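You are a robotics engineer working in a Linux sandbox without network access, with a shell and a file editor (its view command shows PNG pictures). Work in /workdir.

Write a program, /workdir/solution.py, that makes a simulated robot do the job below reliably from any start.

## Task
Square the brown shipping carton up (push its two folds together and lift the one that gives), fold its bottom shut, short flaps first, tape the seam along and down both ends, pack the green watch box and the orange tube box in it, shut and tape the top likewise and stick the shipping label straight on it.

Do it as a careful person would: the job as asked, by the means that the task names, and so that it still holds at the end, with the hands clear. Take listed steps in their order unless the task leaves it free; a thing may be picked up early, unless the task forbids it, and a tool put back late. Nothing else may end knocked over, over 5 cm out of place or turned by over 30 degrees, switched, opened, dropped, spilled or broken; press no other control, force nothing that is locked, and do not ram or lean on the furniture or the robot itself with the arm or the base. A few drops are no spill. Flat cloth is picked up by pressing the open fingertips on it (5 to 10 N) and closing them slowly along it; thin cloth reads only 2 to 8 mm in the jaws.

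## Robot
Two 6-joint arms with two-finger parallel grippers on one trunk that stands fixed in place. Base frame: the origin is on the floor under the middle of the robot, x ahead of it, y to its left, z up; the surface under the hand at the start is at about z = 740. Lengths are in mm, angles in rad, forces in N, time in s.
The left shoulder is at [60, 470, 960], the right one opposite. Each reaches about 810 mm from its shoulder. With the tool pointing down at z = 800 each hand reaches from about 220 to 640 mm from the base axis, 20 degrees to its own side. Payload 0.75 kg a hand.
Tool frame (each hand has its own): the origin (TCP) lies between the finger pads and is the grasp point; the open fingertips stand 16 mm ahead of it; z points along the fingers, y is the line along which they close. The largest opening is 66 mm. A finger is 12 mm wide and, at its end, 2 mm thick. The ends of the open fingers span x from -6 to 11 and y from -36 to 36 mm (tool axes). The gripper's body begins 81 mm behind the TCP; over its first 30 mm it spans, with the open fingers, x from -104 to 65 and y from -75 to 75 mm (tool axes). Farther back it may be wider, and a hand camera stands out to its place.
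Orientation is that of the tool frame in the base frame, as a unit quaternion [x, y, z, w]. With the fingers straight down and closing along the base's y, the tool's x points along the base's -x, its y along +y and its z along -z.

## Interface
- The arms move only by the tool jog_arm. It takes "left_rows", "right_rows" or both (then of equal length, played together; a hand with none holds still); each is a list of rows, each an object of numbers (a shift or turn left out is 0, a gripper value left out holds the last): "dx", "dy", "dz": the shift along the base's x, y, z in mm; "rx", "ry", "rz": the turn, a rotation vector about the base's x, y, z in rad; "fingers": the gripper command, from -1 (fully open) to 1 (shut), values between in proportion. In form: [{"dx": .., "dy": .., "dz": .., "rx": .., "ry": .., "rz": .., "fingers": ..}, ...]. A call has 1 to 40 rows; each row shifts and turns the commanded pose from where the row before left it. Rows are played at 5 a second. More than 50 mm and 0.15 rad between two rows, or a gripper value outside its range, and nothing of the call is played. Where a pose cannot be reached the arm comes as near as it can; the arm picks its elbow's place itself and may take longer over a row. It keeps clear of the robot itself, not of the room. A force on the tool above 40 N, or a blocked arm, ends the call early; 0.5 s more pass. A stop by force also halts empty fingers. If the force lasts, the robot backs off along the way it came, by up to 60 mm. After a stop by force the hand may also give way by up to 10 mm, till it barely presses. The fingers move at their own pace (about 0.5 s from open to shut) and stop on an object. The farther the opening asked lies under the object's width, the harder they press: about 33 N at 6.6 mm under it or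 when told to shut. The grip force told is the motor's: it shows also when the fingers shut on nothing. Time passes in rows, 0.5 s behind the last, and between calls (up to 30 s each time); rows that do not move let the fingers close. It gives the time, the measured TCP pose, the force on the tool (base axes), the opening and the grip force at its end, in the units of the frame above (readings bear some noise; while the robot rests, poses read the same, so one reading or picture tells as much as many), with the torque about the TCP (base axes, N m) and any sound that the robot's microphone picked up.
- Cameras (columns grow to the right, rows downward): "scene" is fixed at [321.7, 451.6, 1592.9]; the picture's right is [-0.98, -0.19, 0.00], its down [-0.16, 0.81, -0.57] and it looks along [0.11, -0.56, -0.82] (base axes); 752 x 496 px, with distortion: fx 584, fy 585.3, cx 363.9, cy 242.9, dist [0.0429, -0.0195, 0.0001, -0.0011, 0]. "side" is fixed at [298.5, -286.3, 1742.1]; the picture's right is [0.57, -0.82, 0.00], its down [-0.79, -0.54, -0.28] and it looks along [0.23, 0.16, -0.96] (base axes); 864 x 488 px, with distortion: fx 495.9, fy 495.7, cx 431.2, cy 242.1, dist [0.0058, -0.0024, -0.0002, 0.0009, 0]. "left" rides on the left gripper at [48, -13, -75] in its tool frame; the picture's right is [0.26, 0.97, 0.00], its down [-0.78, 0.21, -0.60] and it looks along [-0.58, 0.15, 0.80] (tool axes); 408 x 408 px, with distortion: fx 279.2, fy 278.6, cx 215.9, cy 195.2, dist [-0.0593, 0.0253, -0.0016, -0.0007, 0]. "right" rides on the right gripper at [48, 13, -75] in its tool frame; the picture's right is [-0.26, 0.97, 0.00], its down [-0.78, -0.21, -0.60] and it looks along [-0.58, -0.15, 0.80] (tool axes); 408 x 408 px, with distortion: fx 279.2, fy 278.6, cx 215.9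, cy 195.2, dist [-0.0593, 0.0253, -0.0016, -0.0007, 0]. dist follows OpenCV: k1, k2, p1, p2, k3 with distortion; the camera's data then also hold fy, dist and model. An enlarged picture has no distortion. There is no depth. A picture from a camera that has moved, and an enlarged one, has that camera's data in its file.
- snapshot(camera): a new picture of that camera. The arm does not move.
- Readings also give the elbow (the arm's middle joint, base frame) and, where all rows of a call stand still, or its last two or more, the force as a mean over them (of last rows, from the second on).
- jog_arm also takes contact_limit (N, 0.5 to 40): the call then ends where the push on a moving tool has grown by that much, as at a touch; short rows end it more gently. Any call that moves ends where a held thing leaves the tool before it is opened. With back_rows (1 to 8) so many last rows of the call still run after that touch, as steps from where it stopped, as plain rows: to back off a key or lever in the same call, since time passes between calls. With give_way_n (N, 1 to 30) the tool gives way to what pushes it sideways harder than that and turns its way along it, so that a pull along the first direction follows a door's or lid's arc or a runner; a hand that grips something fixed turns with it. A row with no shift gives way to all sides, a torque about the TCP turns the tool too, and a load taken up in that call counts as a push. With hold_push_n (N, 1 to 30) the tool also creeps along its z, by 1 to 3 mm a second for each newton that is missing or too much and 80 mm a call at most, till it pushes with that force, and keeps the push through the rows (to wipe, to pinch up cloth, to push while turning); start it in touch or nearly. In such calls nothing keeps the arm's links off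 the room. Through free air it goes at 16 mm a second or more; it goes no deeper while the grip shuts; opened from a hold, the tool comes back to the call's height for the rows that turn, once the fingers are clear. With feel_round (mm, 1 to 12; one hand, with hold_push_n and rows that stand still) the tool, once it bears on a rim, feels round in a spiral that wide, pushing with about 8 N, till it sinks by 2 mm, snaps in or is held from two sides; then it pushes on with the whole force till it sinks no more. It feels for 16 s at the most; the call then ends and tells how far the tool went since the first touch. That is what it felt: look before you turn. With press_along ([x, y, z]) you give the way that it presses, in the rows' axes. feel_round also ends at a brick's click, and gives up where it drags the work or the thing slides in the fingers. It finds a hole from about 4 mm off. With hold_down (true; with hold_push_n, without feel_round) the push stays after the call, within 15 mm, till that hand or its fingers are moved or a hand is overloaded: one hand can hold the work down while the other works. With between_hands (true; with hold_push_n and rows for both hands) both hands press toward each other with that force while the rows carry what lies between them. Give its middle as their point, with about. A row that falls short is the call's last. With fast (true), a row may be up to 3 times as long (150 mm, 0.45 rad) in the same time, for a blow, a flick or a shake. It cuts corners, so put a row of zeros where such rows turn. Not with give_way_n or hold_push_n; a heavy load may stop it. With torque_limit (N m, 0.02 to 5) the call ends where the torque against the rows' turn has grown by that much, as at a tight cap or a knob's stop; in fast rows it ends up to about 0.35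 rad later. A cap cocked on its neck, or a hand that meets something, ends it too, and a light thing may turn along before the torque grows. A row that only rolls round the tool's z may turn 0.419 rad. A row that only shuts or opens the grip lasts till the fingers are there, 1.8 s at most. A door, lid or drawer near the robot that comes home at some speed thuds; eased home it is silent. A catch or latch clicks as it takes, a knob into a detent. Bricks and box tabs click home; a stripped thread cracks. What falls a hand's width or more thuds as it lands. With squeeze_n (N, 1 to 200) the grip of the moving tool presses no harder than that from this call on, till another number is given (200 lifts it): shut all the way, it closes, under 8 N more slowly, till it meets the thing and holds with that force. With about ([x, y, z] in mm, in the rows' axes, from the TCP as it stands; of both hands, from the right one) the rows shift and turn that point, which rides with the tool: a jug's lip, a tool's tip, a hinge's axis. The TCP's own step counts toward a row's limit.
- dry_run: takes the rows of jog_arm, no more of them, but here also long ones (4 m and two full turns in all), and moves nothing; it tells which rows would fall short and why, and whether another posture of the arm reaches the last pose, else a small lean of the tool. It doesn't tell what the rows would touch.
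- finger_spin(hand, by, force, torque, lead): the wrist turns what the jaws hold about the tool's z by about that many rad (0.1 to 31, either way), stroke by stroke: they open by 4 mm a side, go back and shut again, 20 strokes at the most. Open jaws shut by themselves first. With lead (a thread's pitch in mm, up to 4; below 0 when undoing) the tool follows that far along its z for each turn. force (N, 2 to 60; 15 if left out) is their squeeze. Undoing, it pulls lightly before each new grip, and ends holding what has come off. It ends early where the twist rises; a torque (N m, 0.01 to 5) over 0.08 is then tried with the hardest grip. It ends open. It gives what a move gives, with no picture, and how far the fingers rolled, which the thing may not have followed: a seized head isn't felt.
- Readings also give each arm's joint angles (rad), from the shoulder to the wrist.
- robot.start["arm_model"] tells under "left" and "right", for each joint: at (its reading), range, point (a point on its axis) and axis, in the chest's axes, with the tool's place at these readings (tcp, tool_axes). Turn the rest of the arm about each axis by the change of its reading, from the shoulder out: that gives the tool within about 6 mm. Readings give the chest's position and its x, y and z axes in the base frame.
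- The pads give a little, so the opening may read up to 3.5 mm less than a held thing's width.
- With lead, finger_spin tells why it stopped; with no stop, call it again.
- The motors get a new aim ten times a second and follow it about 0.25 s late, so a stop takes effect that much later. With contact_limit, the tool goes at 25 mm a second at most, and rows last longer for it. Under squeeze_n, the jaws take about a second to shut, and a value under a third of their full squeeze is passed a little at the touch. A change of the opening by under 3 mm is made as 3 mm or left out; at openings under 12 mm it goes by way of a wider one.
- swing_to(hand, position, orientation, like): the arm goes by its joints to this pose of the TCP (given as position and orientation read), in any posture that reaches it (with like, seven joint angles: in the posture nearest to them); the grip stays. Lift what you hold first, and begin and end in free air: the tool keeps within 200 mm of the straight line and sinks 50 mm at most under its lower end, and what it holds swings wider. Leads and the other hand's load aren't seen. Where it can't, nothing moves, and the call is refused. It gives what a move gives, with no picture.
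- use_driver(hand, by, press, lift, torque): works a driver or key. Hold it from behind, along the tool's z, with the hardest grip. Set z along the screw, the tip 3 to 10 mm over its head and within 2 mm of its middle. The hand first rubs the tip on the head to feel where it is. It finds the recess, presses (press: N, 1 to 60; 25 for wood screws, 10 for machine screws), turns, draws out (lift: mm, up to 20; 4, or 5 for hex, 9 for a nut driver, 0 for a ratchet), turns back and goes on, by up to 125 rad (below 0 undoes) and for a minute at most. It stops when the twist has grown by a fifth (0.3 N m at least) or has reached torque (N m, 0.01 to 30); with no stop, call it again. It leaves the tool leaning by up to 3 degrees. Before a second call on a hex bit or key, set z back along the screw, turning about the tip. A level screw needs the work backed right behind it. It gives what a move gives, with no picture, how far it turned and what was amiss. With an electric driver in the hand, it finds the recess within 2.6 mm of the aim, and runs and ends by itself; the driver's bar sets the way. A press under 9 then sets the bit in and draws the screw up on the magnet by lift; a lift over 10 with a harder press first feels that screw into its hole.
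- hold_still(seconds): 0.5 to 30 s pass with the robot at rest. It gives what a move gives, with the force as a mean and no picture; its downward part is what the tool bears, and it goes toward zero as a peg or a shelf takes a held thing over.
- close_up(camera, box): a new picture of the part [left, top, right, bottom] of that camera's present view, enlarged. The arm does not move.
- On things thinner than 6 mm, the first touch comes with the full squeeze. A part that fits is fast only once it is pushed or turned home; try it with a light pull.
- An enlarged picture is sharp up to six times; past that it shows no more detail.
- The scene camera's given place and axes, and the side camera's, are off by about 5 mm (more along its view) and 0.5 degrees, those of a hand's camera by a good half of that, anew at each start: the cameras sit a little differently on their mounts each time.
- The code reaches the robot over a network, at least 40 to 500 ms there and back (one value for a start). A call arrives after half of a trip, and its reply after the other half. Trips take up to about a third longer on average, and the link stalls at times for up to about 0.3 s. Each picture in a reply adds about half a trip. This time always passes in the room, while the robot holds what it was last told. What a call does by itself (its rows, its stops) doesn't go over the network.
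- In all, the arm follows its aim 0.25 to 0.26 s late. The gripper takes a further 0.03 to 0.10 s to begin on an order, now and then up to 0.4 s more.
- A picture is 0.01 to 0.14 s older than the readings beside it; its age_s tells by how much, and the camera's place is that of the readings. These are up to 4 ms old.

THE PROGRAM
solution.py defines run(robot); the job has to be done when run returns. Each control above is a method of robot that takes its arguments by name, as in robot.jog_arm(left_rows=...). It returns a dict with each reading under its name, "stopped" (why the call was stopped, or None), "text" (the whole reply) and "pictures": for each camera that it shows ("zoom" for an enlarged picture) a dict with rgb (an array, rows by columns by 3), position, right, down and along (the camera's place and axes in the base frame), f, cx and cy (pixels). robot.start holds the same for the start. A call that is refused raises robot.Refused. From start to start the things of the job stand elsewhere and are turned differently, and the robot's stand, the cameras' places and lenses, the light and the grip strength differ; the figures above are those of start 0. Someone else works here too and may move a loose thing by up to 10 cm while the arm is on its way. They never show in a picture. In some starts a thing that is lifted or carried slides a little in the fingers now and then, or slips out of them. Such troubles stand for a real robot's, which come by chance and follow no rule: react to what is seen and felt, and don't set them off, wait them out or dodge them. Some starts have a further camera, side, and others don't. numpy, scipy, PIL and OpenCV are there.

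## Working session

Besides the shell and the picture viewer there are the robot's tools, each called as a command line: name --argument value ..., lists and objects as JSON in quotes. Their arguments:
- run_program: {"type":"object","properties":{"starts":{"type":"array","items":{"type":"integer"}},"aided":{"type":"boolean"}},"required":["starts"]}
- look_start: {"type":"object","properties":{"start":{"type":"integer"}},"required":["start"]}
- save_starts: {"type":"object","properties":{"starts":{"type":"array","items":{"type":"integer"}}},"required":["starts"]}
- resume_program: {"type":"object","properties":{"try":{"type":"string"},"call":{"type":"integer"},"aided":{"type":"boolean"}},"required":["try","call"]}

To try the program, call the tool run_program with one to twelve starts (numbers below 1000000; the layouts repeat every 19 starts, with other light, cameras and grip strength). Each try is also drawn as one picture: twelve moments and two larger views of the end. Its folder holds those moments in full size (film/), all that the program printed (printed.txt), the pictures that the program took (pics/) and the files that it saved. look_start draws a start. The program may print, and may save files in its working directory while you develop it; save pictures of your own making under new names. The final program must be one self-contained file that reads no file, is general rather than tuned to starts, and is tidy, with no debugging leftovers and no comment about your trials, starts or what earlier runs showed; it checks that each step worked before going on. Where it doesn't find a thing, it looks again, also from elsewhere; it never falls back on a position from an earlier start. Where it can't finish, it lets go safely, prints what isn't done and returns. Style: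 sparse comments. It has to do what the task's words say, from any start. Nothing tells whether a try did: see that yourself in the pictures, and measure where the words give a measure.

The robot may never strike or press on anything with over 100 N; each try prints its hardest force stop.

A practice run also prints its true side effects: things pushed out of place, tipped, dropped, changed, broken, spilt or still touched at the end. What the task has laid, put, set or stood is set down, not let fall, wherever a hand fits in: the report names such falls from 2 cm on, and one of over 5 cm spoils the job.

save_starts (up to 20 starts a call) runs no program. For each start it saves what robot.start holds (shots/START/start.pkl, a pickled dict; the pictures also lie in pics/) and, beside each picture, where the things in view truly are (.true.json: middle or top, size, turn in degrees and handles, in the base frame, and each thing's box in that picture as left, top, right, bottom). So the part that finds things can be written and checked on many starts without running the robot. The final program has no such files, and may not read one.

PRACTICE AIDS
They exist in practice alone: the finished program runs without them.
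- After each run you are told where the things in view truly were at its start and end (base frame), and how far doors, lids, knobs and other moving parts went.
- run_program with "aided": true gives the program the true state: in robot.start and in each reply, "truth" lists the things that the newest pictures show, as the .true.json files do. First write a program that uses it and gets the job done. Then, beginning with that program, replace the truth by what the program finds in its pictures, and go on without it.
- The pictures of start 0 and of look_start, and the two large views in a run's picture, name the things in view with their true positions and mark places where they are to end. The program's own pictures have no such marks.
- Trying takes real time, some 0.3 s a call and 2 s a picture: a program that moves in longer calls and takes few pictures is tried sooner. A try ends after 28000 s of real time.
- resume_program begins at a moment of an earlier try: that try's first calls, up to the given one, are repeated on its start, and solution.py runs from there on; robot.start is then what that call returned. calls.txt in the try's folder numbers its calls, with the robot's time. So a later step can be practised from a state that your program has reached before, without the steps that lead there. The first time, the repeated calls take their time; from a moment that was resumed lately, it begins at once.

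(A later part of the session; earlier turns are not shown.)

```bash
cd /workdir; cat src/20_body.py; grep -n "def gun_model" -A32 src/28_sight.py; cat dev/xjob.py dev/exp.py dev/mk.sh
```

```text
def corners(*ranges):
    return np.array(list(itertools.product(*ranges)), float)


def solids(*shapes):
    """Convex solids, each as its eight corners and its three axes."""
    return np.array([np.vstack([points, np.eye(3)]) for points in shapes]).reshape(-1, 11, 3)


def placed(parts, p, R):
    parts = parts @ R.T
    parts[:, :8] += p
    return parts


def block(centre, R, size):
    return placed(solids(corners(*np.outer(size, (-0.5, 0.5)))), centre, R)


def above(parts, z):
    parts = parts.copy()
    parts[:, :8, 2] = np.maximum(parts[:, :8, 2], z)
    return parts


def gaps(A, B, far=60.0):
    """The distance, or a little less, from each solid of A to the nearest of B; below 0 they overlap."""
    low_a, high_a, low_b, high_b = A[:, None, :8].min(2), A[:, None, :8].max(2), B[:, :8].min(1), B[:, :8].max(1)
    rough = np.minimum(far, np.linalg.norm(np.maximum(0, np.maximum(low_a - high_b, low_b - high_a)), axis=-1))
    i, j = np.nonzero(rough < far)
    if len(i):
        a, b = A[i], B[j]
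        across = np.cross(a[:, 8:, None], b[:, None, 8:]).reshape(-1, 9, 3) + 1e-7
        axes = np.concatenate([a[:, 8:], b[:, 8:], across / np.linalg.norm(across, axis=-1, keepdims=True)], 1)
        pa, pb = axes @ a[:, :8].transpose(0, 2, 1), axes @ b[:, :8].transpose(0, 2, 1)
        apart = np.maximum(pa.min(2) - pb.max(2), pb.min(2) - pa.max(2)).max(1)
        rough[i, j] = np.where(rough[i, j] > 0, np.maximum(apart, rough[i, j]), apart)
    return np.minimum(far, rough.min(1, initial=far))


FINGER_CUTS = [corners((-w, w), (0, t), (z,)) for z, w, t in ((16, 6, 2), (-8, 14, 17), (-32, 22, 32), (-81, 32, 38))]
FINGER = [np.vstack(pair) for pair in zip(FINGER_CUTS, FINGER_CUTS[1:])]
FINGERS = 2 * len(FINGER)


@functools.lru_cache(None)
def hand_solids(name, opening):
    """The fingers and the gripper's body in the tool frame."""
    side = 1 if name == 'left' else -1
    return solids(*[(piece + opening / 2 * Y) * (1, s, 1) for piece in FINGER for s in (1, -1)],
                  corners((-33, 33), (-75, 75), (-128, -81)), corners((33, 65), (-13 * side - 16, -13 * side + 16), (-111, -79)),
                  corners((-104, -33), (-30, 30), (-111, -85)), corners((-118, -33), (-30, 30), (-145, -111)),
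                  corners((-35, 35), (-40, 40), (-228, -128)))


def arm_solids(arm, q=None, opening=None):
    """The hand, what it holds, the forearm and the upper arm."""
    q = arm.q if q is None else q
    elbow, wrist = arm.chain(q + arm.err[:6])[2:]
    side = rot_z(q[0] * arm.sign[0])[:, 1]
    hand = np.concatenate([hand_solids(arm.name, round(arm.opening if opening is None else opening)), arm.held])
    links = [block((a + b) / 2, frame(b - a, side), (w, w, norm(b - a) + 50)) for a, b, w in ((elbow, wrist, 80), (arm.shoulder, elbow, 120))]
    return np.concatenate([placed(hand, *arm.place(q))] + links)


TRUNK = solids(corners((-300, 160), (-700, 700), (0, 845)),
               *[corners((-45, 165), (y - 105, y + 105), (0, 1000)) for y in (-470, 470)])


def clearance(arm, qs, things, opening=None, skip=0):
    """For each posture, the arm's distance from the things and its hand's from the trunk; skip leaves out the foremost solids."""
    parts = np.array([arm_solids(arm, q, gap) for q, gap in zip(qs, np.broadcast_to(opening, len(qs)))])
    return np.minimum(gaps(parts[:, skip:].reshape(-1, 11, 3), things).reshape(len(qs), -1).min(1),
                      gaps(parts[:, :-2].reshape(-1, 11, 3), TRUNK).reshape(len(qs), -1).min(1) - 10)


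def find_way(arm, q0, q1, things, opening, margin):
    """Postures that lead from q0 to q1 clear of the things, or None."""
    weight = vec(500, 450, 350, 130, 200, 90)
    ends = np.minimum(margin, clearance(arm, [q0, q1], things, opening)) - 3

    def free(a, b):
        qs = a + np.linspace(0, 1, int(norm((b - a) * weight) / 22) + 3)[1:-1, None] * (b - a)
        need = np.minimum(*[end + margin / 190 * np.linalg.norm((qs - q) * weight, axis=1) for end, q in zip(ends, (q0, q1))])
        return (clearance(arm, qs, things, opening) >= np.minimum(margin, need)).all()

    if free(q0, q1):
        return [q1]
    nodes, rng = [], np.random.default_rng(margin)
    low, high = arm.LOW + vec(0.1, 0.1, 0.5, 0.1, 2.15 if min(q0[4], q1[4]) > 0 else 0.1, 0.1), arm.HIGH - 0.1
    for q in (q0, q1):
        p, R = arm.place(q)
        home = unit((arm.shoulder - p) * (1, 1, 0))
        for d in (60 * Z, 140 * Z, 240 * Z, -70 * R[:, 2], 90 * (Z - R[:, 2]), 90 * (Z + home), 190 * (Z + home), 120 * home):
            node, room = arm.solve(p + d, R, q)
            nodes += [node] * int(room > 0.02)
    for spread in (0.15, 0.35, 0.7):
        mix = rng.uniform(0, 1, (40, 1))
        nodes += list(np.clip(q0 + mix * (q1 - q0) + rng.normal(0, spread, (40, 6)) - (0, spread, 0, 0, 0, 0), low, high))
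        nodes = [q for q, gap in zip(nodes, clearance(arm, nodes, things, opening)) if gap > min(margin, ends.min() + 10)]
        points = np.array([q0, q1] + nodes)
        cost = np.linalg.norm((points[:, None] - points) * weight, axis=2) + 60
        cost[0, 1] = cost[1, 0] = 0
        known = set()
        for _ in range(150):
            before = dijkstra(cost, indices=1, return_predecessors=True)[1]
            if before[0] < 0:
                break
            way = [0]
            while way[-1] != 1:
                way.append(before[way[-1]])
            for i, j in zip(way, way[1:]):
                if (i, j) not in known and not free(points[i], points[j]):
                    cost[i, j] = cost[j, i] = 0
                    break
                known.add((i, j))
            else:
                return list(points[way[1:]])
    return None


def paint(cam, parts, margin=0):
    """The pixels that these solids cover."""
    mask = np.zeros(cam.rgb.shape[:2], np.uint8)
    for P in parts[:, :8]:
        depth = (P - cam.pos) @ cam.R[:, 2] - 12
        if depth.max() > 0:
            A, B, a, b = P[depth > 0], P[depth <= 0], depth[depth > 0], depth[depth <= 0]
            t = (a[:, None] / (a[:, None] - b))[..., None]
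            P = np.vstack([A, (A[:, None] + t * (B - A[:, None])).reshape(-1, 3)])
            c = (P - cam.pos) @ cam.R
            uv = c[:, :2] / c[:, 2:] * np.diag(cam.K)[:2] + cam.K[:2, 2]
            cv2.fillConvexPoly(mask, cv2.convexHull(np.round(uv).astype(np.int32)), 1)
    return cv2.dilate(mask, np.ones((2 * margin + 1,) * 2)) > 0
189:def gun_model():
190-    handle, hub = solids(corners((-153, -27), (-27.5, -8), (13, 44))), (37, 9.5, 53.5)
191-    return Model([(circle(*hub, 24, 18)[:, :3], {'red': 2, 'else': -1}), (circle(*hub, 47, 18)[:, :3], {'orange': 1, 'else': -0.5}),
192-                  (grid((-148, -60), (-23, -12), 44, 8), {'red': 2, 'else': -1})],
193-                 np.vstack([circle(*hub, 54, 30), circle(*hub, 37, 20), block_edges(handle)]), handle)
194-
195-
196-def upturned_model():
197-    """The gun on its other side, where a plate covers most of the roll."""
198-    handle, hub = solids(corners((-153, -27), (8, 27.5), (7, 38))), (35, -8, 53)
199-    plate = [(x, y, 56) for x, y in ((63, -23), (-41, -23), (-41, 33), (97, 47))]
200-    return Model([(circle(*hub, 29, 36)[23:32, :3], {'red': 1, 'else': -0.5}), (circle(*hub, 46, 36)[22:33, :3], {'orange': 1, 'else': -0.5}),
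201-                  (grid((-20, 70), (-12, 24), 56, 12), {'red': -1.5, 'orange': -1.5, 'else': 0.5}),
202-                  (grid((-148, -60), (12, 23), 38, 8), {'red': 2, 'else': -1})],
203-                 np.vstack([circle(*hub, 54, 48)[27:46], lines(zip(plate, plate[1:])), block_edges(handle)]), handle)
204-
205-
206-def label_model(z=FEEDER[2]):
207-    """On its dark feeder, or higher up on the carton."""
208-    x, y = np.outer(LABEL / 2, (-1, 1))
209-    round_it = ((corners(range(-25, 80, 8), (-52, -45, 45, 52), (z,)), {'dark': 2, 'else': -1}) if z == FEEDER[2]
210-                else (ring(x * 1.15, y * 1.2, z)[:, :3], {'brown': 1, 'else': -0.5}))
211-    return Model([(grid(x * 0.9, y * 0.9, z, 12), {'white': 1.5, 'else': -0.5}), round_it], ring(x, y, z, 5))
212-
213-
214-def board_model():
215-    x, y = np.outer(BOARD[:2] / 2, (-1, 1))
216-    return Model([(grid(x * 0.94, y * 0.94, BOARD[2], 20), {'card': 2, 'else': -1}),
217-                  (ring(x * 1.1, y * 1.1, 0)[:, :3], {'card': -1})], ring(x, y, BOARD[2]))
218-
219-
220-def flat_model():
221-    E, N = flat_outline()


class Counting:
    def __init__(self, robot, n=0):
        self.robot, self.n, self.start, self.Refused = robot, n, robot.start, robot.Refused

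    def __getattr__(self, name):
        f = getattr(self.robot, name)
        def call(**k):
            self.n += 1
            return f(**k)
        return call


def tblock(t, grow=0):
    return block(vec(*t['centre']), rot_z(rad(t['yaw'])), vec(*t['size']) + grow)


class Truthful:
    def note(self, tag=''):
        c = self.true_carton(False)
        loc = (lambda a: (a.point - c.p) @ c.R) if c else (lambda a: a.point)
        if SIM: return
        print('%-10s t=%.0f' % (tag, self.rig.last['time_s']), *[v for a in (self.left, self.right) if not c or norm(loc(a)) < 330 for v in (a.name[0].upper(), np.round(loc(a)).astype(int), np.round(a.force).astype(int))], 'op %.1f %.1f' % (self.left.opening, self.right.opening),
              *((np.round(c.p).astype(int), 'yaw %.0f tilt %.0f skew %.0f' % (np.degrees(np.arctan2(c.R[1, 0], c.R[0, 0])), np.degrees(np.arccos(c.R[2, 2])), c.skew), np.round(np.nan_to_num(c.upper, nan=999)).astype(int), np.round(np.nan_to_num(c.lower, nan=999)).astype(int)) if c else (angs(), [TR['carton'].get(k) for k in ('centre', 'yaw', 'tilt')])))
        if tag in ('gripped', 'lifted', 'low', 'set', 'packed') and c:
            print('      ', *[v for n in ('green watch box', 'orange tube box') if n in TR for v in (n[:5], np.round((vec(*TR[n]['centre']) - c.p) @ c.R), TR[n]['yaw'], TR[n]['tilt'])], 'op', self.left.opening, self.rig.last['left_grip_force'])
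        if tag in ('gun down', 'gun free'):
            a = self.right; t = TR.get('red tape gun', {})
            print('      hand z %.1f' % a.pose[0][2], 'lag', np.round(a.goal[0] - a.pose[0]), 'F', np.round(a.force), 'gun', t and (np.round(t['centre']), round(t['yaw']), t.get('tilt')))
        if tag in getattr(self, 'labels', ()):
            arm = self.left
            self.rig.zoom('scene', self.carton.at(0, 30, 20), 130)
            t = TR.get('shipping label'); print('      label', t and {k: t[k] for k in ('centre', 'yaw', 'tilt', 'size', 'foot_top_z') if k in t}, t and c and np.round((vec(*t['centre']) - c.p) @ c.R), arm.opening)
        if tag in getattr(self, 'shots', ()):
            self.rig.look('scene')
        if tag in getattr(self, 'zooms', ()):
            for n in self.rig.fixed: self.rig.zoom(n, self.carton.p, 190)
        if self.right.weight[0] and 'handles' in TR.get('red tape gun', {}) and c:
            p, R = self.right.pose; G = R @ GUN_HOLD.T; t = TR['red tape gun']; c0 = vec(*t['centre'])
            turn = np.cross(unit(G @ vec(-93.4, -17, 0)), unit(vec(*t['handles'][0]) - c0)); roller = c0 + rot(turn) @ G @ ROLLER
            print('      roller', np.round((roller - c.p) @ c.R).astype(int), 'off in gun', np.round((roller - p - G @ (ROLLER - GUN_GRIP)) @ G).astype(int), 'turn', np.round(np.degrees(turn @ G), 1), 'T', np.round(self.rig.last['right_torque'], 1), 'gauge %.1f' % self.swivel)

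    def chosen(self, arm, way_for, best):
        print('  choose', arm.name, getattr(way_for, 'func', way_for).__name__, 'room %.1f' % best[0], tuple(getattr(o, '__name__', o) for o in best[1]), best[3])
        if best[0] < 8:
            things, how = self.asked; q = best[3]; T = things(*best[1]) if callable(things) else things
            for i, pose in enumerate(best[2]):
                q, room = arm.solve(*pose, q); parts = arm_solids(arm, q, np.broadcast_to(how.get('opening'), len(best[2]))[i]); k = how.get('skip', 0)
                g = gaps(parts[k:], T); h = gaps(parts[:-2], TRUNK) - 10; j = gaps(T, parts[k:]).argmin()
                if min(g.min(), h.min(), 150 * room, 150 * (abs(q[4]) - 0.25)) < best[0] + 4 or room < 0:
                    print('     pose', i, pose[0], 'q', q, 'room %.2f' % room, 'part', g.argmin() + k, 'gap %.1f' % g.min(), 'to', T[j, :8].mean(0), 'trunk', h.argmin(), '%.1f' % h.min())

    def choose(self, arm, way_for, options, things, least=2, **how):
        self.asked = things, how
        return super().choose(arm, way_for, options, things, least, **how)

    def true_carton(self, look=True):
        if SIM: return self.carton
        if look:
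            self.rig.look('scene')
        t = lambda n, k: vec(*TR['carton ' + n][k])
        try:
            f, b = vec(*TR['carton']['centre']), t('back wall', 'centre')
            down = unit(t('left wall', 'axis')); ex = unit(t('left wall', 'pivot') - t('back wall', 'pivot'))
        except KeyError:
            return None
        a = lambda n: TR.get('carton ' + n + ' flap', {}).get('now', np.nan)
        bottom, top = ([a(w + ' ' + e) for w in ('left', 'front', 'right', 'back')] for e in ('bottom', 'top'))
        if abs(down[2]) < 0.7: return None
        R = frame(down, np.cross(down, ex)); skew = 90 - ang('left wall')
        if down[2] < 0:
            R = R * (-1, 1, -1); skew = -skew
            bottom, top = [[v[2], v[1], v[0], v[3]] for v in (top, bottom)]
        return Carton((f + b) / 2 + 53 * R[:, 2], R, skew, bottom, top)

    def dump(self, tag, views, **more):
        self.dumps = getattr(self, 'dumps', 0) + 1
        if not SIM: pickle.dump(dict(views=pack_views(views), TR=TR, things=self.things, poses=self.poses, **more), open('d%03d_%s.pkl' % (self.dumps, tag), 'wb'))

    def matched(self, name, views, pose, clear, shown, like):
        t = true_pose(name); sym = 180 if name in GOODS else 360
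        print('  match %-7s' % name, np.round(pose[:2]).astype(int), '%4.0f' % np.degrees(pose[2]), 'views %d clear %.2f shown %.1f like %.2f' % (len(views), clear, shown, like),
              '' if t is None else 'err %s %.0f' % (np.round(pose[:2] - t[:2]).astype(int), (np.degrees(pose[2] - t[2]) + sym / 2) % sym - sym / 2))
        self.dump(name, views, pose=pose)

    def adjust(self, pose, sights):
        pose, mis = super().adjust(pose, sights)
        print('  calib', [n[0] for n, _, _ in sights], np.round(mis, 1).tolist())
        if 'carton left wall' in TR or 'carton' in TR:
            GAUGE[:] = np.zeros(3), 0.0
            TR.update({n: gauged(t) for n, t in RAW.items()}); t = true_flat()
            GAUGE[1] = wrap(pose[2] - t[2]); GAUGE[0] = np.r_[pose[:2] - rot_z(GAUGE[1])[:2, :2] @ t[:2], 0]
            TR.update({n: gauged(t) for n, t in RAW.items()})
            print('  gauge', pose[:2] - t[:2], np.degrees(GAUGE[1]).round(2))
        return pose, mis

    def see_raised_flap(self):
        if SIM:
            self.n_flap = getattr(self, 'n_flap', -44) + 44; return min(self.n_flap, int(ARGS[0]) if ARGS else 44)
        a = super().see_raised_flap(); pose = self.poses['flat']
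        print('  flap', a, 'true', -TR.get('carton back bottom flap', {}).get('now', 0))
        self.dump('flap', self.seen, pose=pose)
        return a

    def recover(self, why):
        print('TROUBLE', why); self.note('trouble')
        if SIM: raise why
        return super().recover(why)

    def planned(self, what):
        print('  planned', what)

    def survey(self):
        if not SIM:
            super().survey(); print('  edge', self.edge); return
        self.edge = LAYOUT['edge']; self.rests = dict(green=(9, 0, 0), orange=(9, 0, 0))
        self.things = {'table': solids(corners((180, 1100), (-900, 900), (300, TABLE)))}
        for n, p in LAYOUT['poses'].items(): self.lay(n, p)
        self.park(self.left); self.park(self.right)

    def still_there(self, name, *a):
        return self.poses[name] if SIM else super().still_there(name, *a)

    def find(self, name, arm, first=0, distance=340):
        if not SIM: return super().find(name, arm, first, distance)
        self.lay(name, self.poses[name])
        if first: self.watch(arm, self.things[name][:, :8].reshape(-1, 3), distance)
        return self.poses[name]

    def carton_still_there(self):
        if not SIM: super().carton_still_there()

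    def label_askew(self):
        return 0 if SIM else super().label_askew()

    def gauge(self):
        if not SIM: super().gauge()

    def begin_tape(self):
        if SIM: self.rig.sounds = type('L', (list,), dict(clear=lambda s: None))(['rip'])
        r = super().begin_tape()
        if not r: print('  TAPE not begun')
        return r

    def along_seam(self):
        if SIM: self.rig.sounds = type('L', (list,), dict(clear=lambda s: None))(['rip'] * 5)
        r = super().along_seam()
        if not r: print('  TAPE seam not heard')
        return r or SIM

    def down_near_wall(self):
        return super().down_near_wall() or SIM

    def see_inside(self, name):
        if SIM: return vec(0, -12, 0)
        spot = super().see_inside(name); print('  inside', name, spot); return spot

    def see_carton(self, arm, bends=True):
        if SIM: return self.watch(arm, self.carton_points(), 400)
        prior, ok = self.carton, True
        try:
            super().see_carton(arm, bends)
        except Trouble:
            if not (CRUTCH and self.true_carton(False)): raise
            ok = False
        c = self.true_carton(False)
        if c:
            c.upper = np.where(np.isnan(c.upper), self.carton.upper, c.upper)
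            if not ok or norm((c.pose - self.carton.pose) * (1, 1, 100)) > 7 or abs(c.upper - self.carton.upper).max() > 14 or abs(c.skew - self.carton.skew) > 5:
                print('  VISION FAIL')
                if CRUTCH: self.carton = prior.moved(c.pose).but(skew=c.skew, upper=c.upper)
        self.note('seen')

    def fitted(self, box, clear, shown, arm):
        c = self.true_carton(False)
        print('  fit%s views %d clear %.2f shown %.1f' % (' ' if arm else '?', len(self.seen), clear, shown),
              *(('err', np.round(box.p - c.p).astype(int), '%.0f skew %.0f' % (np.degrees(wrap(box.yaw - c.yaw)), box.skew - c.skew), np.round(np.nan_to_num(box.upper - c.upper)).astype(int)) if c else (box.pose, box.skew, box.upper)))
        self.dump('carton', self.seen, prior=self.carton.__dict__, true=c and c.__dict__, arm=bool(arm))

    def taped(self, *what):
        print('  TAPE', what)


CRUTCH = False
SIM = NO_SIDE = False


def freeze(v):
    if isinstance(v, Carton): return ('Carton', v.__dict__)
    if isinstance(v, Camera): return ('Camera', {k: x for k, x in v.__dict__.items() if k not in ('rgb', 'given')}, v.rgb.shape)
    if isinstance(v, Arm): return ('Arm', v.name)
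    if isinstance(v, tuple) and v and isinstance(v[0], Arm): return None
    return v


def thaw(v, rig):
    if isinstance(v, tuple) and v and isinstance(v[0], str):
        if v[0] == 'Carton': return Carton(**v[1])
        if v[0] == 'Arm': return rig.arms[v[1]]
        if v[0] == 'Camera':
            cam = Camera.__new__(Camera); cam.__dict__.update(v[1]); cam.rgb = np.zeros(v[2], np.uint8); return cam
    return v


def xrun(robot, cls, stages, state=None):
    """Runs the stages, with a checkpoint after each."""
    if NO_SIDE and 'side' in robot.start.get('pictures', {}): del robot.start['pictures']['side']
    robot = Counting(robot)
    job = cls(robot); rig = job.rig; JOBS.append(job)
    done = []
    if state:
        d = pickle.loads(zlib.decompress(state))
        robot.n, done = d['n'], d['done']
        RAW.update(d['RAW']); GAUGE[:] = d['GAUGE']; TR.update({n: gauged(t) for n, t in RAW.items()})
        for h, a in rig.arms.items():
            a.__dict__.update({k: thaw(v, rig) for k, v in d['arms'][h].items()}); a.read(robot.start) if not SIM else None
        rig.fixed_err = d['fixed_err']; rig.fixed = {n: thaw(c, rig) for n, c in d['fixed'].items()}
        for k, v in d['job'].items(): setattr(job, k, thaw(v, rig))
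        if SIM:
            for a in rig.arms.values(): robot.robot.sync(a)
    rig.heard(robot.start)
    for i, (name, step) in enumerate(job.steps()[:stages]):
        if i < len(done): continue
        print('==', i, name, 't=%.0f' % rig.last['time_s'], 'calls', robot.n, 'cpu %.0f' % time.process_time())
        try:
            job.persist(name, step)
        except Trouble as e:
            print('GAVE UP', e); job.note('trouble')
            if SIM: raise
            job.give_up()
            return job
        done.append(name)
        plain = {k: freeze(v) for k, v in job.__dict__.items() if k not in ('rig', 'left', 'right', 'shots', 'asked', 'seen')}
        d = dict(n=robot.n, done=done, RAW=RAW, GAUGE=GAUGE, arms={h: {k: freeze(v) for k, v in a.__dict__.items()} for h, a in rig.arms.items()}, fixed_err=rig.fixed_err, job=plain,
                 fixed={n: freeze(c) for n, c in rig.fixed.items()})
        open('ck%02d.pkl' % i, 'wb').write(zlib.compress(pickle.dumps(d)))
    print('== end t=%.0f' % rig.last['time_s'], 'calls', robot.n, 'cpu %.0f' % time.process_time())
    return job
class Dev(Truthful, Job):
    labels = ()


def run(robot):
    xrun(robot, Dev, 99, STATE)
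#!/bin/bash
# mk.sh [run-dir-prefix stage]   (embeds the checkpoint after that stage)
cd /workdir; cat src/[0-8]*.py dev/xlib.py dev/xjob.py > solution.py
python3 - "$@" >> solution.py <<'P'
import sys,glob,pickle,zlib
a=sys.argv[1:]
if len(a)>1:
    d=sorted(glob.glob('/workdir/runs/%s'%a[0]) or glob.glob('/workdir/runs/%s*'%a[0]))[-1]; b=open(d+'/ck%02d.pkl'%int(a[1]),'rb').read()
    print('STATE =',repr(b)); s=pickle.loads(zlib.decompress(b)); sys.stderr.write('resume %s call %d after %s\n'%(d.split('/')[-1],s['n'],s['done'][-1]))
else: print('STATE = None')
P
cat dev/exp.py >> solution.py; python3 -m py_compile solution.py
```

```bash
cd /workdir; ls runs | tail -12; ls runs/098*122*/ | head -20; ls runs/098*122*/film; tail -40 runs/098*122*/printed.txt; cat dev/xlib.py | head -90
```

```text
097_start117
097_start119
098_start111
098_start114
098_start117
098_start120
098_start121
098_start122
098_start123
098_start124
098_start125
098_start126
calls.txt
ck00.pkl
ck01.pkl
ck02.pkl
ck03.pkl
ck04.pkl
ck05.pkl
ck06.pkl
ck07.pkl
ck08.pkl
ck09.pkl
ck10.pkl
d001_flat.pkl
d002_leaflet.pkl
d003_leaflet.pkl
d004_flat.pkl
d005_flat.pkl
d006_gun.pkl
d007_label.pkl
d008_green.pkl
00_0s.png
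01_33s.png
02_101s.png
03_151s.png
04_228s.png
05_364s.png
06_507s.png
07_773s.png
08_905s.png
09_1058s.png
10_1305s.png
11_1476s.png


import pickle, time, zlib
np.set_printoptions(precision=2, suppress=True, linewidth=200)
_log = []


def print(*a):
    _log.append(' '.join(str(x) for x in a))
    open('log.txt', 'w').write('\n'.join(_log) + '\n')


JOBS = []
TR, RAW, GAUGE = {}, {}, [np.zeros(3), 0.0]
_heard = Rig.heard


def gauged(t):
    R = rot_z(GAUGE[1]); t = dict(t)
    for k in ('centre', 'pivot'):
        if k in t: t[k] = R @ vec(*t[k]) + GAUGE[0]
    if 'handles' in t: t['handles'] = [R @ vec(*h) + GAUGE[0] for h in t['handles']]
    if 'axis' in t: t['axis'] = R @ vec(*t['axis'])
    if 'yaw' in t: t['yaw'] = t['yaw'] + math.degrees(GAUGE[1])
    return t


def heard(self, r):
    for t in (r.get('truth') or []):
        n = t['name'].replace('brown shipping ', ''); RAW[n] = t; TR[n] = gauged(t)
    for k, n in NAMES.items():
        job = JOBS and JOBS[0]
        if job and k in job.things and k in job.poses and n in TR and any(t['name'] == n for t in r.get('truth') or []):
            d = true_pose(k)[:2] - job.poses[k][:2]
            if norm(d) > 14 and (k, tuple(np.round(d / 10))) not in JOBS:
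                JOBS.append((k, tuple(np.round(d / 10)))); print('  MOVED', k, np.round(d), 'yaw', round(TR[n]['yaw']), 'tilt', TR[n].get('tilt'), 'z', TR[n]['centre'][2], 't=%.0f' % getattr(self, 'last', {}).get('time_s', 0))
    if 'left_position' in r:
        self.last = r
        self.calls = getattr(self, 'calls', 0) + 1
        extra = [l for l in r['text'].split('\n') if not l.startswith(('left_', 'right_', 'chest', 'time_s', 'left joints', 'right joints', 'truth', 'stops so far'))]
        if any(extra) and self.calls > 1:
            print('  NOTE', ' / '.join(extra)[:200])
    return _heard(self, r)


Rig.heard = heard


def show(rig, arm, tag=''):
    p, R = arm.pose
    print(tag, arm.name[0], 't=%.0f' % rig.last['time_s'], p, 'lag', arm.goal[0] - p, 'a%.1f' % np.degrees(norm(unrot(R @ arm.goal[1].T))), 'F', arm.force, 'op', arm.opening)


def true_flat():
    if 'carton' not in TR:
        a = rad(TR['carton left wall']['yaw']) if 0 else math.atan2(*(TR['carton back wall']['centre'] - TR['carton left wall']['centre'])[1::-1])
        return vec(*(TR['carton left wall']['centre'][:2] + 105 * rot_z(a)[:2, 0]), a)
    c = TR['carton']; a = rad(c['yaw'])
    return vec(c['centre'][0] + 75 * math.cos(a), c['centre'][1] + 75 * math.sin(a), a)


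def ang(n):
    return TR['carton ' + n]['now']


QNEAR = vec(0.6, 0.4, 1.3, 0, 1.2, 0)


def angs():
    return ' '.join('%s=%.0f' % (''.join(w[0] for w in n.split()[1:]), t['now']) for n, t in sorted(TR.items()) if 'now' in t and (abs(t['now']) > 0.5 and 'back wall' not in n))



NAMES = {'green': 'green watch box', 'orange': 'orange tube box', 'gun': 'red tape gun', 'label': 'shipping label', 'board': 'order board', 'leaflet': 'carton leaflet'}


def true_pose(name):
    try:
        if name == 'flat': return true_flat()
        t = TR[NAMES[name]]
        return vec(*t['centre'][:2], rad(t['yaw'] + 90 * (name in ('label', 'board', 'leaflet'))))
    except KeyError:
        return None


def pack_views(views):
    return [dict(cam={k: v for k, v in v.cam.__dict__.items() if k not in ('rgb', 'given')}, png=cv2.imencode('.jpg', v.cam.rgb[..., ::-1], [1, 96])[1], free=np.packbits(v.free > 0), grey=v.grey) for v in views]
```

```bash
cd /workdir; tail -45 runs/098_start122/log.txt | cut -c1-220; ls runs/098_start122/pics | tail -30; grep -n "slip" runs/098_start122/calls.txt | head; tail -5 runs/098_start122/calls.txt
```

```text
  match gun     [ 306 -708]  159 views 3 clear 0.31 shown 1.2 like -0.02 err [-181   67] 176
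  match gun     [ 482 -776]  -45 views 3 clear 0.22 shown 1.6 like 0.01 err [-5 -1] -29
  match gun     [ 317 -725]  173 views 3 clear 0.21 shown 1.0 like -0.20 err [-170   49] -171
  match gun     [ 483 -776]  -45 views 3 clear 0.22 shown 1.1 like 0.06 err [-4 -2] -28
Trying again to fold the long flaps of the top and tape them: the gun is not to be seen.
TROUBLE the gun is not to be seen
trouble    t=1393 op 0.0 66.1 [ 364 -133  848] yaw 1 tilt 0 skew -0 [91 50 88 53] [90 90 90 90]
  fit  views 3 clear 0.44 shown 2.9 err [1 0 0] -0 skew 0 [-3  2  0 -1]
seen       t=1403 R [  15 -256  149] [ 0 -1  2] op 0.0 66.1 [ 364 -133  848] yaw 1 tilt 0 skew -0 [91 50 88 53] [90 90 90 90]
  match gun     [ 301 -710]  162 views 2 clear 0.18 shown 2.0 like -0.21 err [-186   64] 178
  match gun     [ 505 -742]  -19 views 2 clear 0.30 shown 1.6 like 0.22 err [18 32] -3
  match gun     [ 306 -716]  164 views 3 clear 0.26 shown 1.8 like -0.07 err [-181   59] -180
  match gun     [ 514 -744]  -19 views 3 clear 0.24 shown 1.8 like 0.01 err [27 30] -2
  match gun     [ 306 -708]  160 views 3 clear 0.28 shown 1.6 like 0.13 err [-181   66] 176
  match gun     [ 306 -708]  160 views 3 clear 0.28 shown 1.6 like 0.13 err [-181   66] 176
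  match gun     [ 297 -706]  160 views 3 clear 0.21 shown 1.7 like 0.10 err [-190   68] 176
  match gun     [ 297 -706]  160 views 3 clear 0.22 shown 1.7 like 0.09 err [-190   68] 176
Trying again to fold the long flaps of the top and tape them: the gun is not to be seen.
TROUBLE the gun is not to be seen
trouble    t=1419 op 0.0 66.1 [ 364 -133  848] yaw 1 tilt 0 skew -0 [91 50 88 53] [90 90 90 90]
  fit  views 3 clear 0.40 shown 2.9 err [1 0 0] -0 skew 0 [ 1  2  0 -1]
seen       t=1427 R [ -62 -207  228] [2 0 1] op 0.0 66.1 [ 364 -133  848] yaw 1 tilt 0 skew -0 [91 50 88 53] [90 90 90 90]
  match gun     [ 306 -714]  163 views 2 clear 0.26 shown 1.9 like -0.19 err [-181   61] 179
  match gun     [ 482 -778]  -44 views 2 clear 0.20 shown 2.0 like 0.03 err [-5 -3] -28
  match gun     [ 303 -710]  161 views 3 clear 0.34 shown 1.4 like 0.14 err [-184   65] 177
  match gun     [ 303 -710]  161 views 3 clear 0.34 shown 1.4 like 0.14 err [-184   65] 177
  match gun     [ 304 -713]  163 views 3 clear 0.24 shown 1.9 like -0.18 err [-182   61] 180
  match gun     [ 482 -777]  -45 views 3 clear 0.21 shown 2.0 like 0.06 err [-5 -3] -28
  match gun     [ 305 -711]  161 views 3 clear 0.24 shown 1.6 like 0.10 err [-182   63] 177
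  match gun     [ 305 -711]  161 views 3 clear 0.24 shown 1.6 like 0.10 err [-182   63] 177
Trying again to fold the long flaps of the top and tape them: the gun is not to be seen.
TROUBLE the gun is not to be seen
trouble    t=1442 op 0.0 66.1 [ 364 -133  848] yaw 1 tilt 0 skew -0 [91 50 88 53] [90 90 90 90]
  fit  views 3 clear 0.43 shown 2.9 err [1 0 0] -0 skew 0 [ 9  2  0 -1]
seen       t=1450 op 0.0 66.1 [ 364 -133  848] yaw 1 tilt 0 skew -0 [91 50 88 53] [90 90 90 90]
  match gun     [ 306 -711]  162 views 2 clear 0.25 shown 2.0 like -0.19 err [-181   63] 178
  match gun     [ 481 -778]  -44 views 2 clear 0.17 shown 2.0 like 0.06 err [-6 -4] -28
  match gun     [ 303 -709]  160 views 3 clear 0.33 shown 1.4 like 0.14 err [-184   66] 177
  match gun     [ 303 -709]  160 views 3 clear 0.33 shown 1.4 like 0.14 err [-184   66] 177
  match gun     [ 304 -709]  160 views 3 clear 0.27 shown 1.3 like -0.23 err [-183   66] 176
  match gun     [ 479 -777]  -45 views 3 clear 0.21 shown 1.2 like 0.01 err [-8 -3] -28
  match gun     [ 307 -707]  159 views 3 clear 0.27 shown 1.2 like -0.10 err [-180   67] 175
  match gun     [ 481 -776]  -45 views 3 clear 0.22 shown 1.2 like 0.00 err [-5 -1] -29
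GAVE UP the gun is not to be seen
trouble    t=1468 op 0.0 66.1 [ 364 -133  848] yaw 1 tilt 0 skew -0 [91 50 88 53] [90 90 90 90]
978_right.json
978_right.png
980_zoom.json
980_zoom.png
981_zoom.json
981_zoom.png
982_right.json
982_right.png
984_zoom.json
984_zoom.png
985_zoom.json
985_zoom.png
986_right.json
986_right.png
989_zoom.json
989_zoom.png
990_zoom.json
990_zoom.png
991_right.json
991_right.png
993_zoom.json
993_zoom.png
994_right.json
994_right.png
996_zoom.json
996_zoom.png
997_zoom.json
997_zoom.png
998_right.json
998_right.png
988 1467.9 s jog_arm
989 1468.0 s close_up
990 1468.2 s close_up
991 1468.4 s snapshot
992 1475.7 s jog_arm
```

View /workdir/runs/098_start122/film/11_1476s.png

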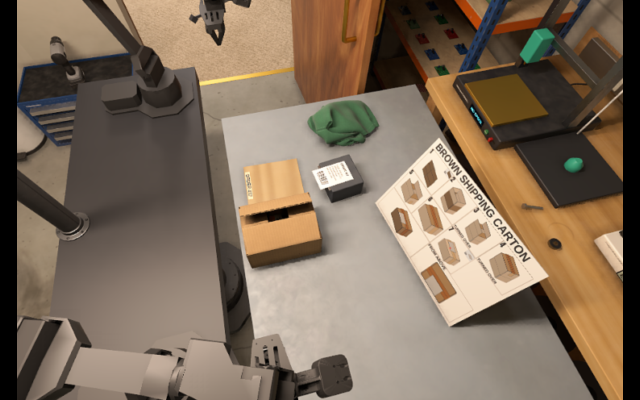

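```bash
cd /workdir; python3 - <<'P'
import cv2,numpy as np
fs=['978_right','982_right','986_right','991_right','989_zoom','990_zoom']
ims=[cv2.resize(cv2.imread('runs/098_start122/pics/%s.png'%f),(480,480)) for f in fs]
cv2.imwrite('v/a.png',np.vstack([np.hstack(ims[:3]),np.hstack(ims[3:])]))
P
grep -n "slipped\|MOVED" runs/098_start122/log.txt | cut -c1-200; grep -n "^== " runs/098_start122/log.txt; awk '$2>1225 && $2<1262' runs/098_start122/calls.txt
```

```text
236:Trying again to fold the long flaps of the bottom and tape them: something slipped out of the right hand.
237:TROUBLE something slipped out of the right hand
416:Trying again to fold the long flaps of the top and tape them: something slipped out of the right hand.
417:TROUBLE something slipped out of the right hand
467:  MOVED gun [175. -55.] yaw -16 tilt 176 z 767.0 t=1339
1:== 0 find the things t=0 calls 0 cpu 0
18:== 1 square the carton t=153 calls 77 cpu 17
76:== 2 fold the far short flap of the bottom t=432 calls 238 cpu 45
103:== 3 fold the near short flap of the bottom t=498 calls 280 cpu 50
131:== 4 fold the long flaps of the bottom and tape them t=549 calls 320 cpu 56
241:== 5 turn the carton over t=724 calls 455 cpu 65
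264:== 6 open its top t=846 calls 523 cpu 68
278:== 7 pack the green box t=878 calls 545 cpu 70
301:== 8 pack the orange box t=953 calls 595 cpu 77
329:== 9 fold the far short flap of the top t=1053 calls 665 cpu 87
362:== 10 fold the near short flap of the top t=1125 calls 717 cpu 93
390:== 11 fold the long flaps of the top and tape them t=1174 calls 758 cpu 96
797 1225.1 s jog_arm
798 1225.9 s jog_arm
799 1226.7 s jog_arm
800 1227.9 s jog_arm
801 1228.7 s jog_arm
802 1229.4 s jog_arm
803 1230.4 s jog_arm
804 1231.4 s jog_arm
805 1235.2 s jog_arm
806 1236.6 s jog_arm
807 1239.2 s jog_arm
808 1241.1 s jog_arm
809 1243.8 s jog_arm
810 1245.4 s jog_arm
811 1249.3 s jog_arm
812 1250.3 s jog_arm
813 1251.7 s swing_to
814 1254.3 s jog_arm
815 1257.0 s jog_arm
816 1257.1 s close_up
817 1257.3 s close_up
818 1257.5 s snapshot
819 1261.6 s jog_arm
820 1261.7 s close_up
821 1261.9 s close_up
```

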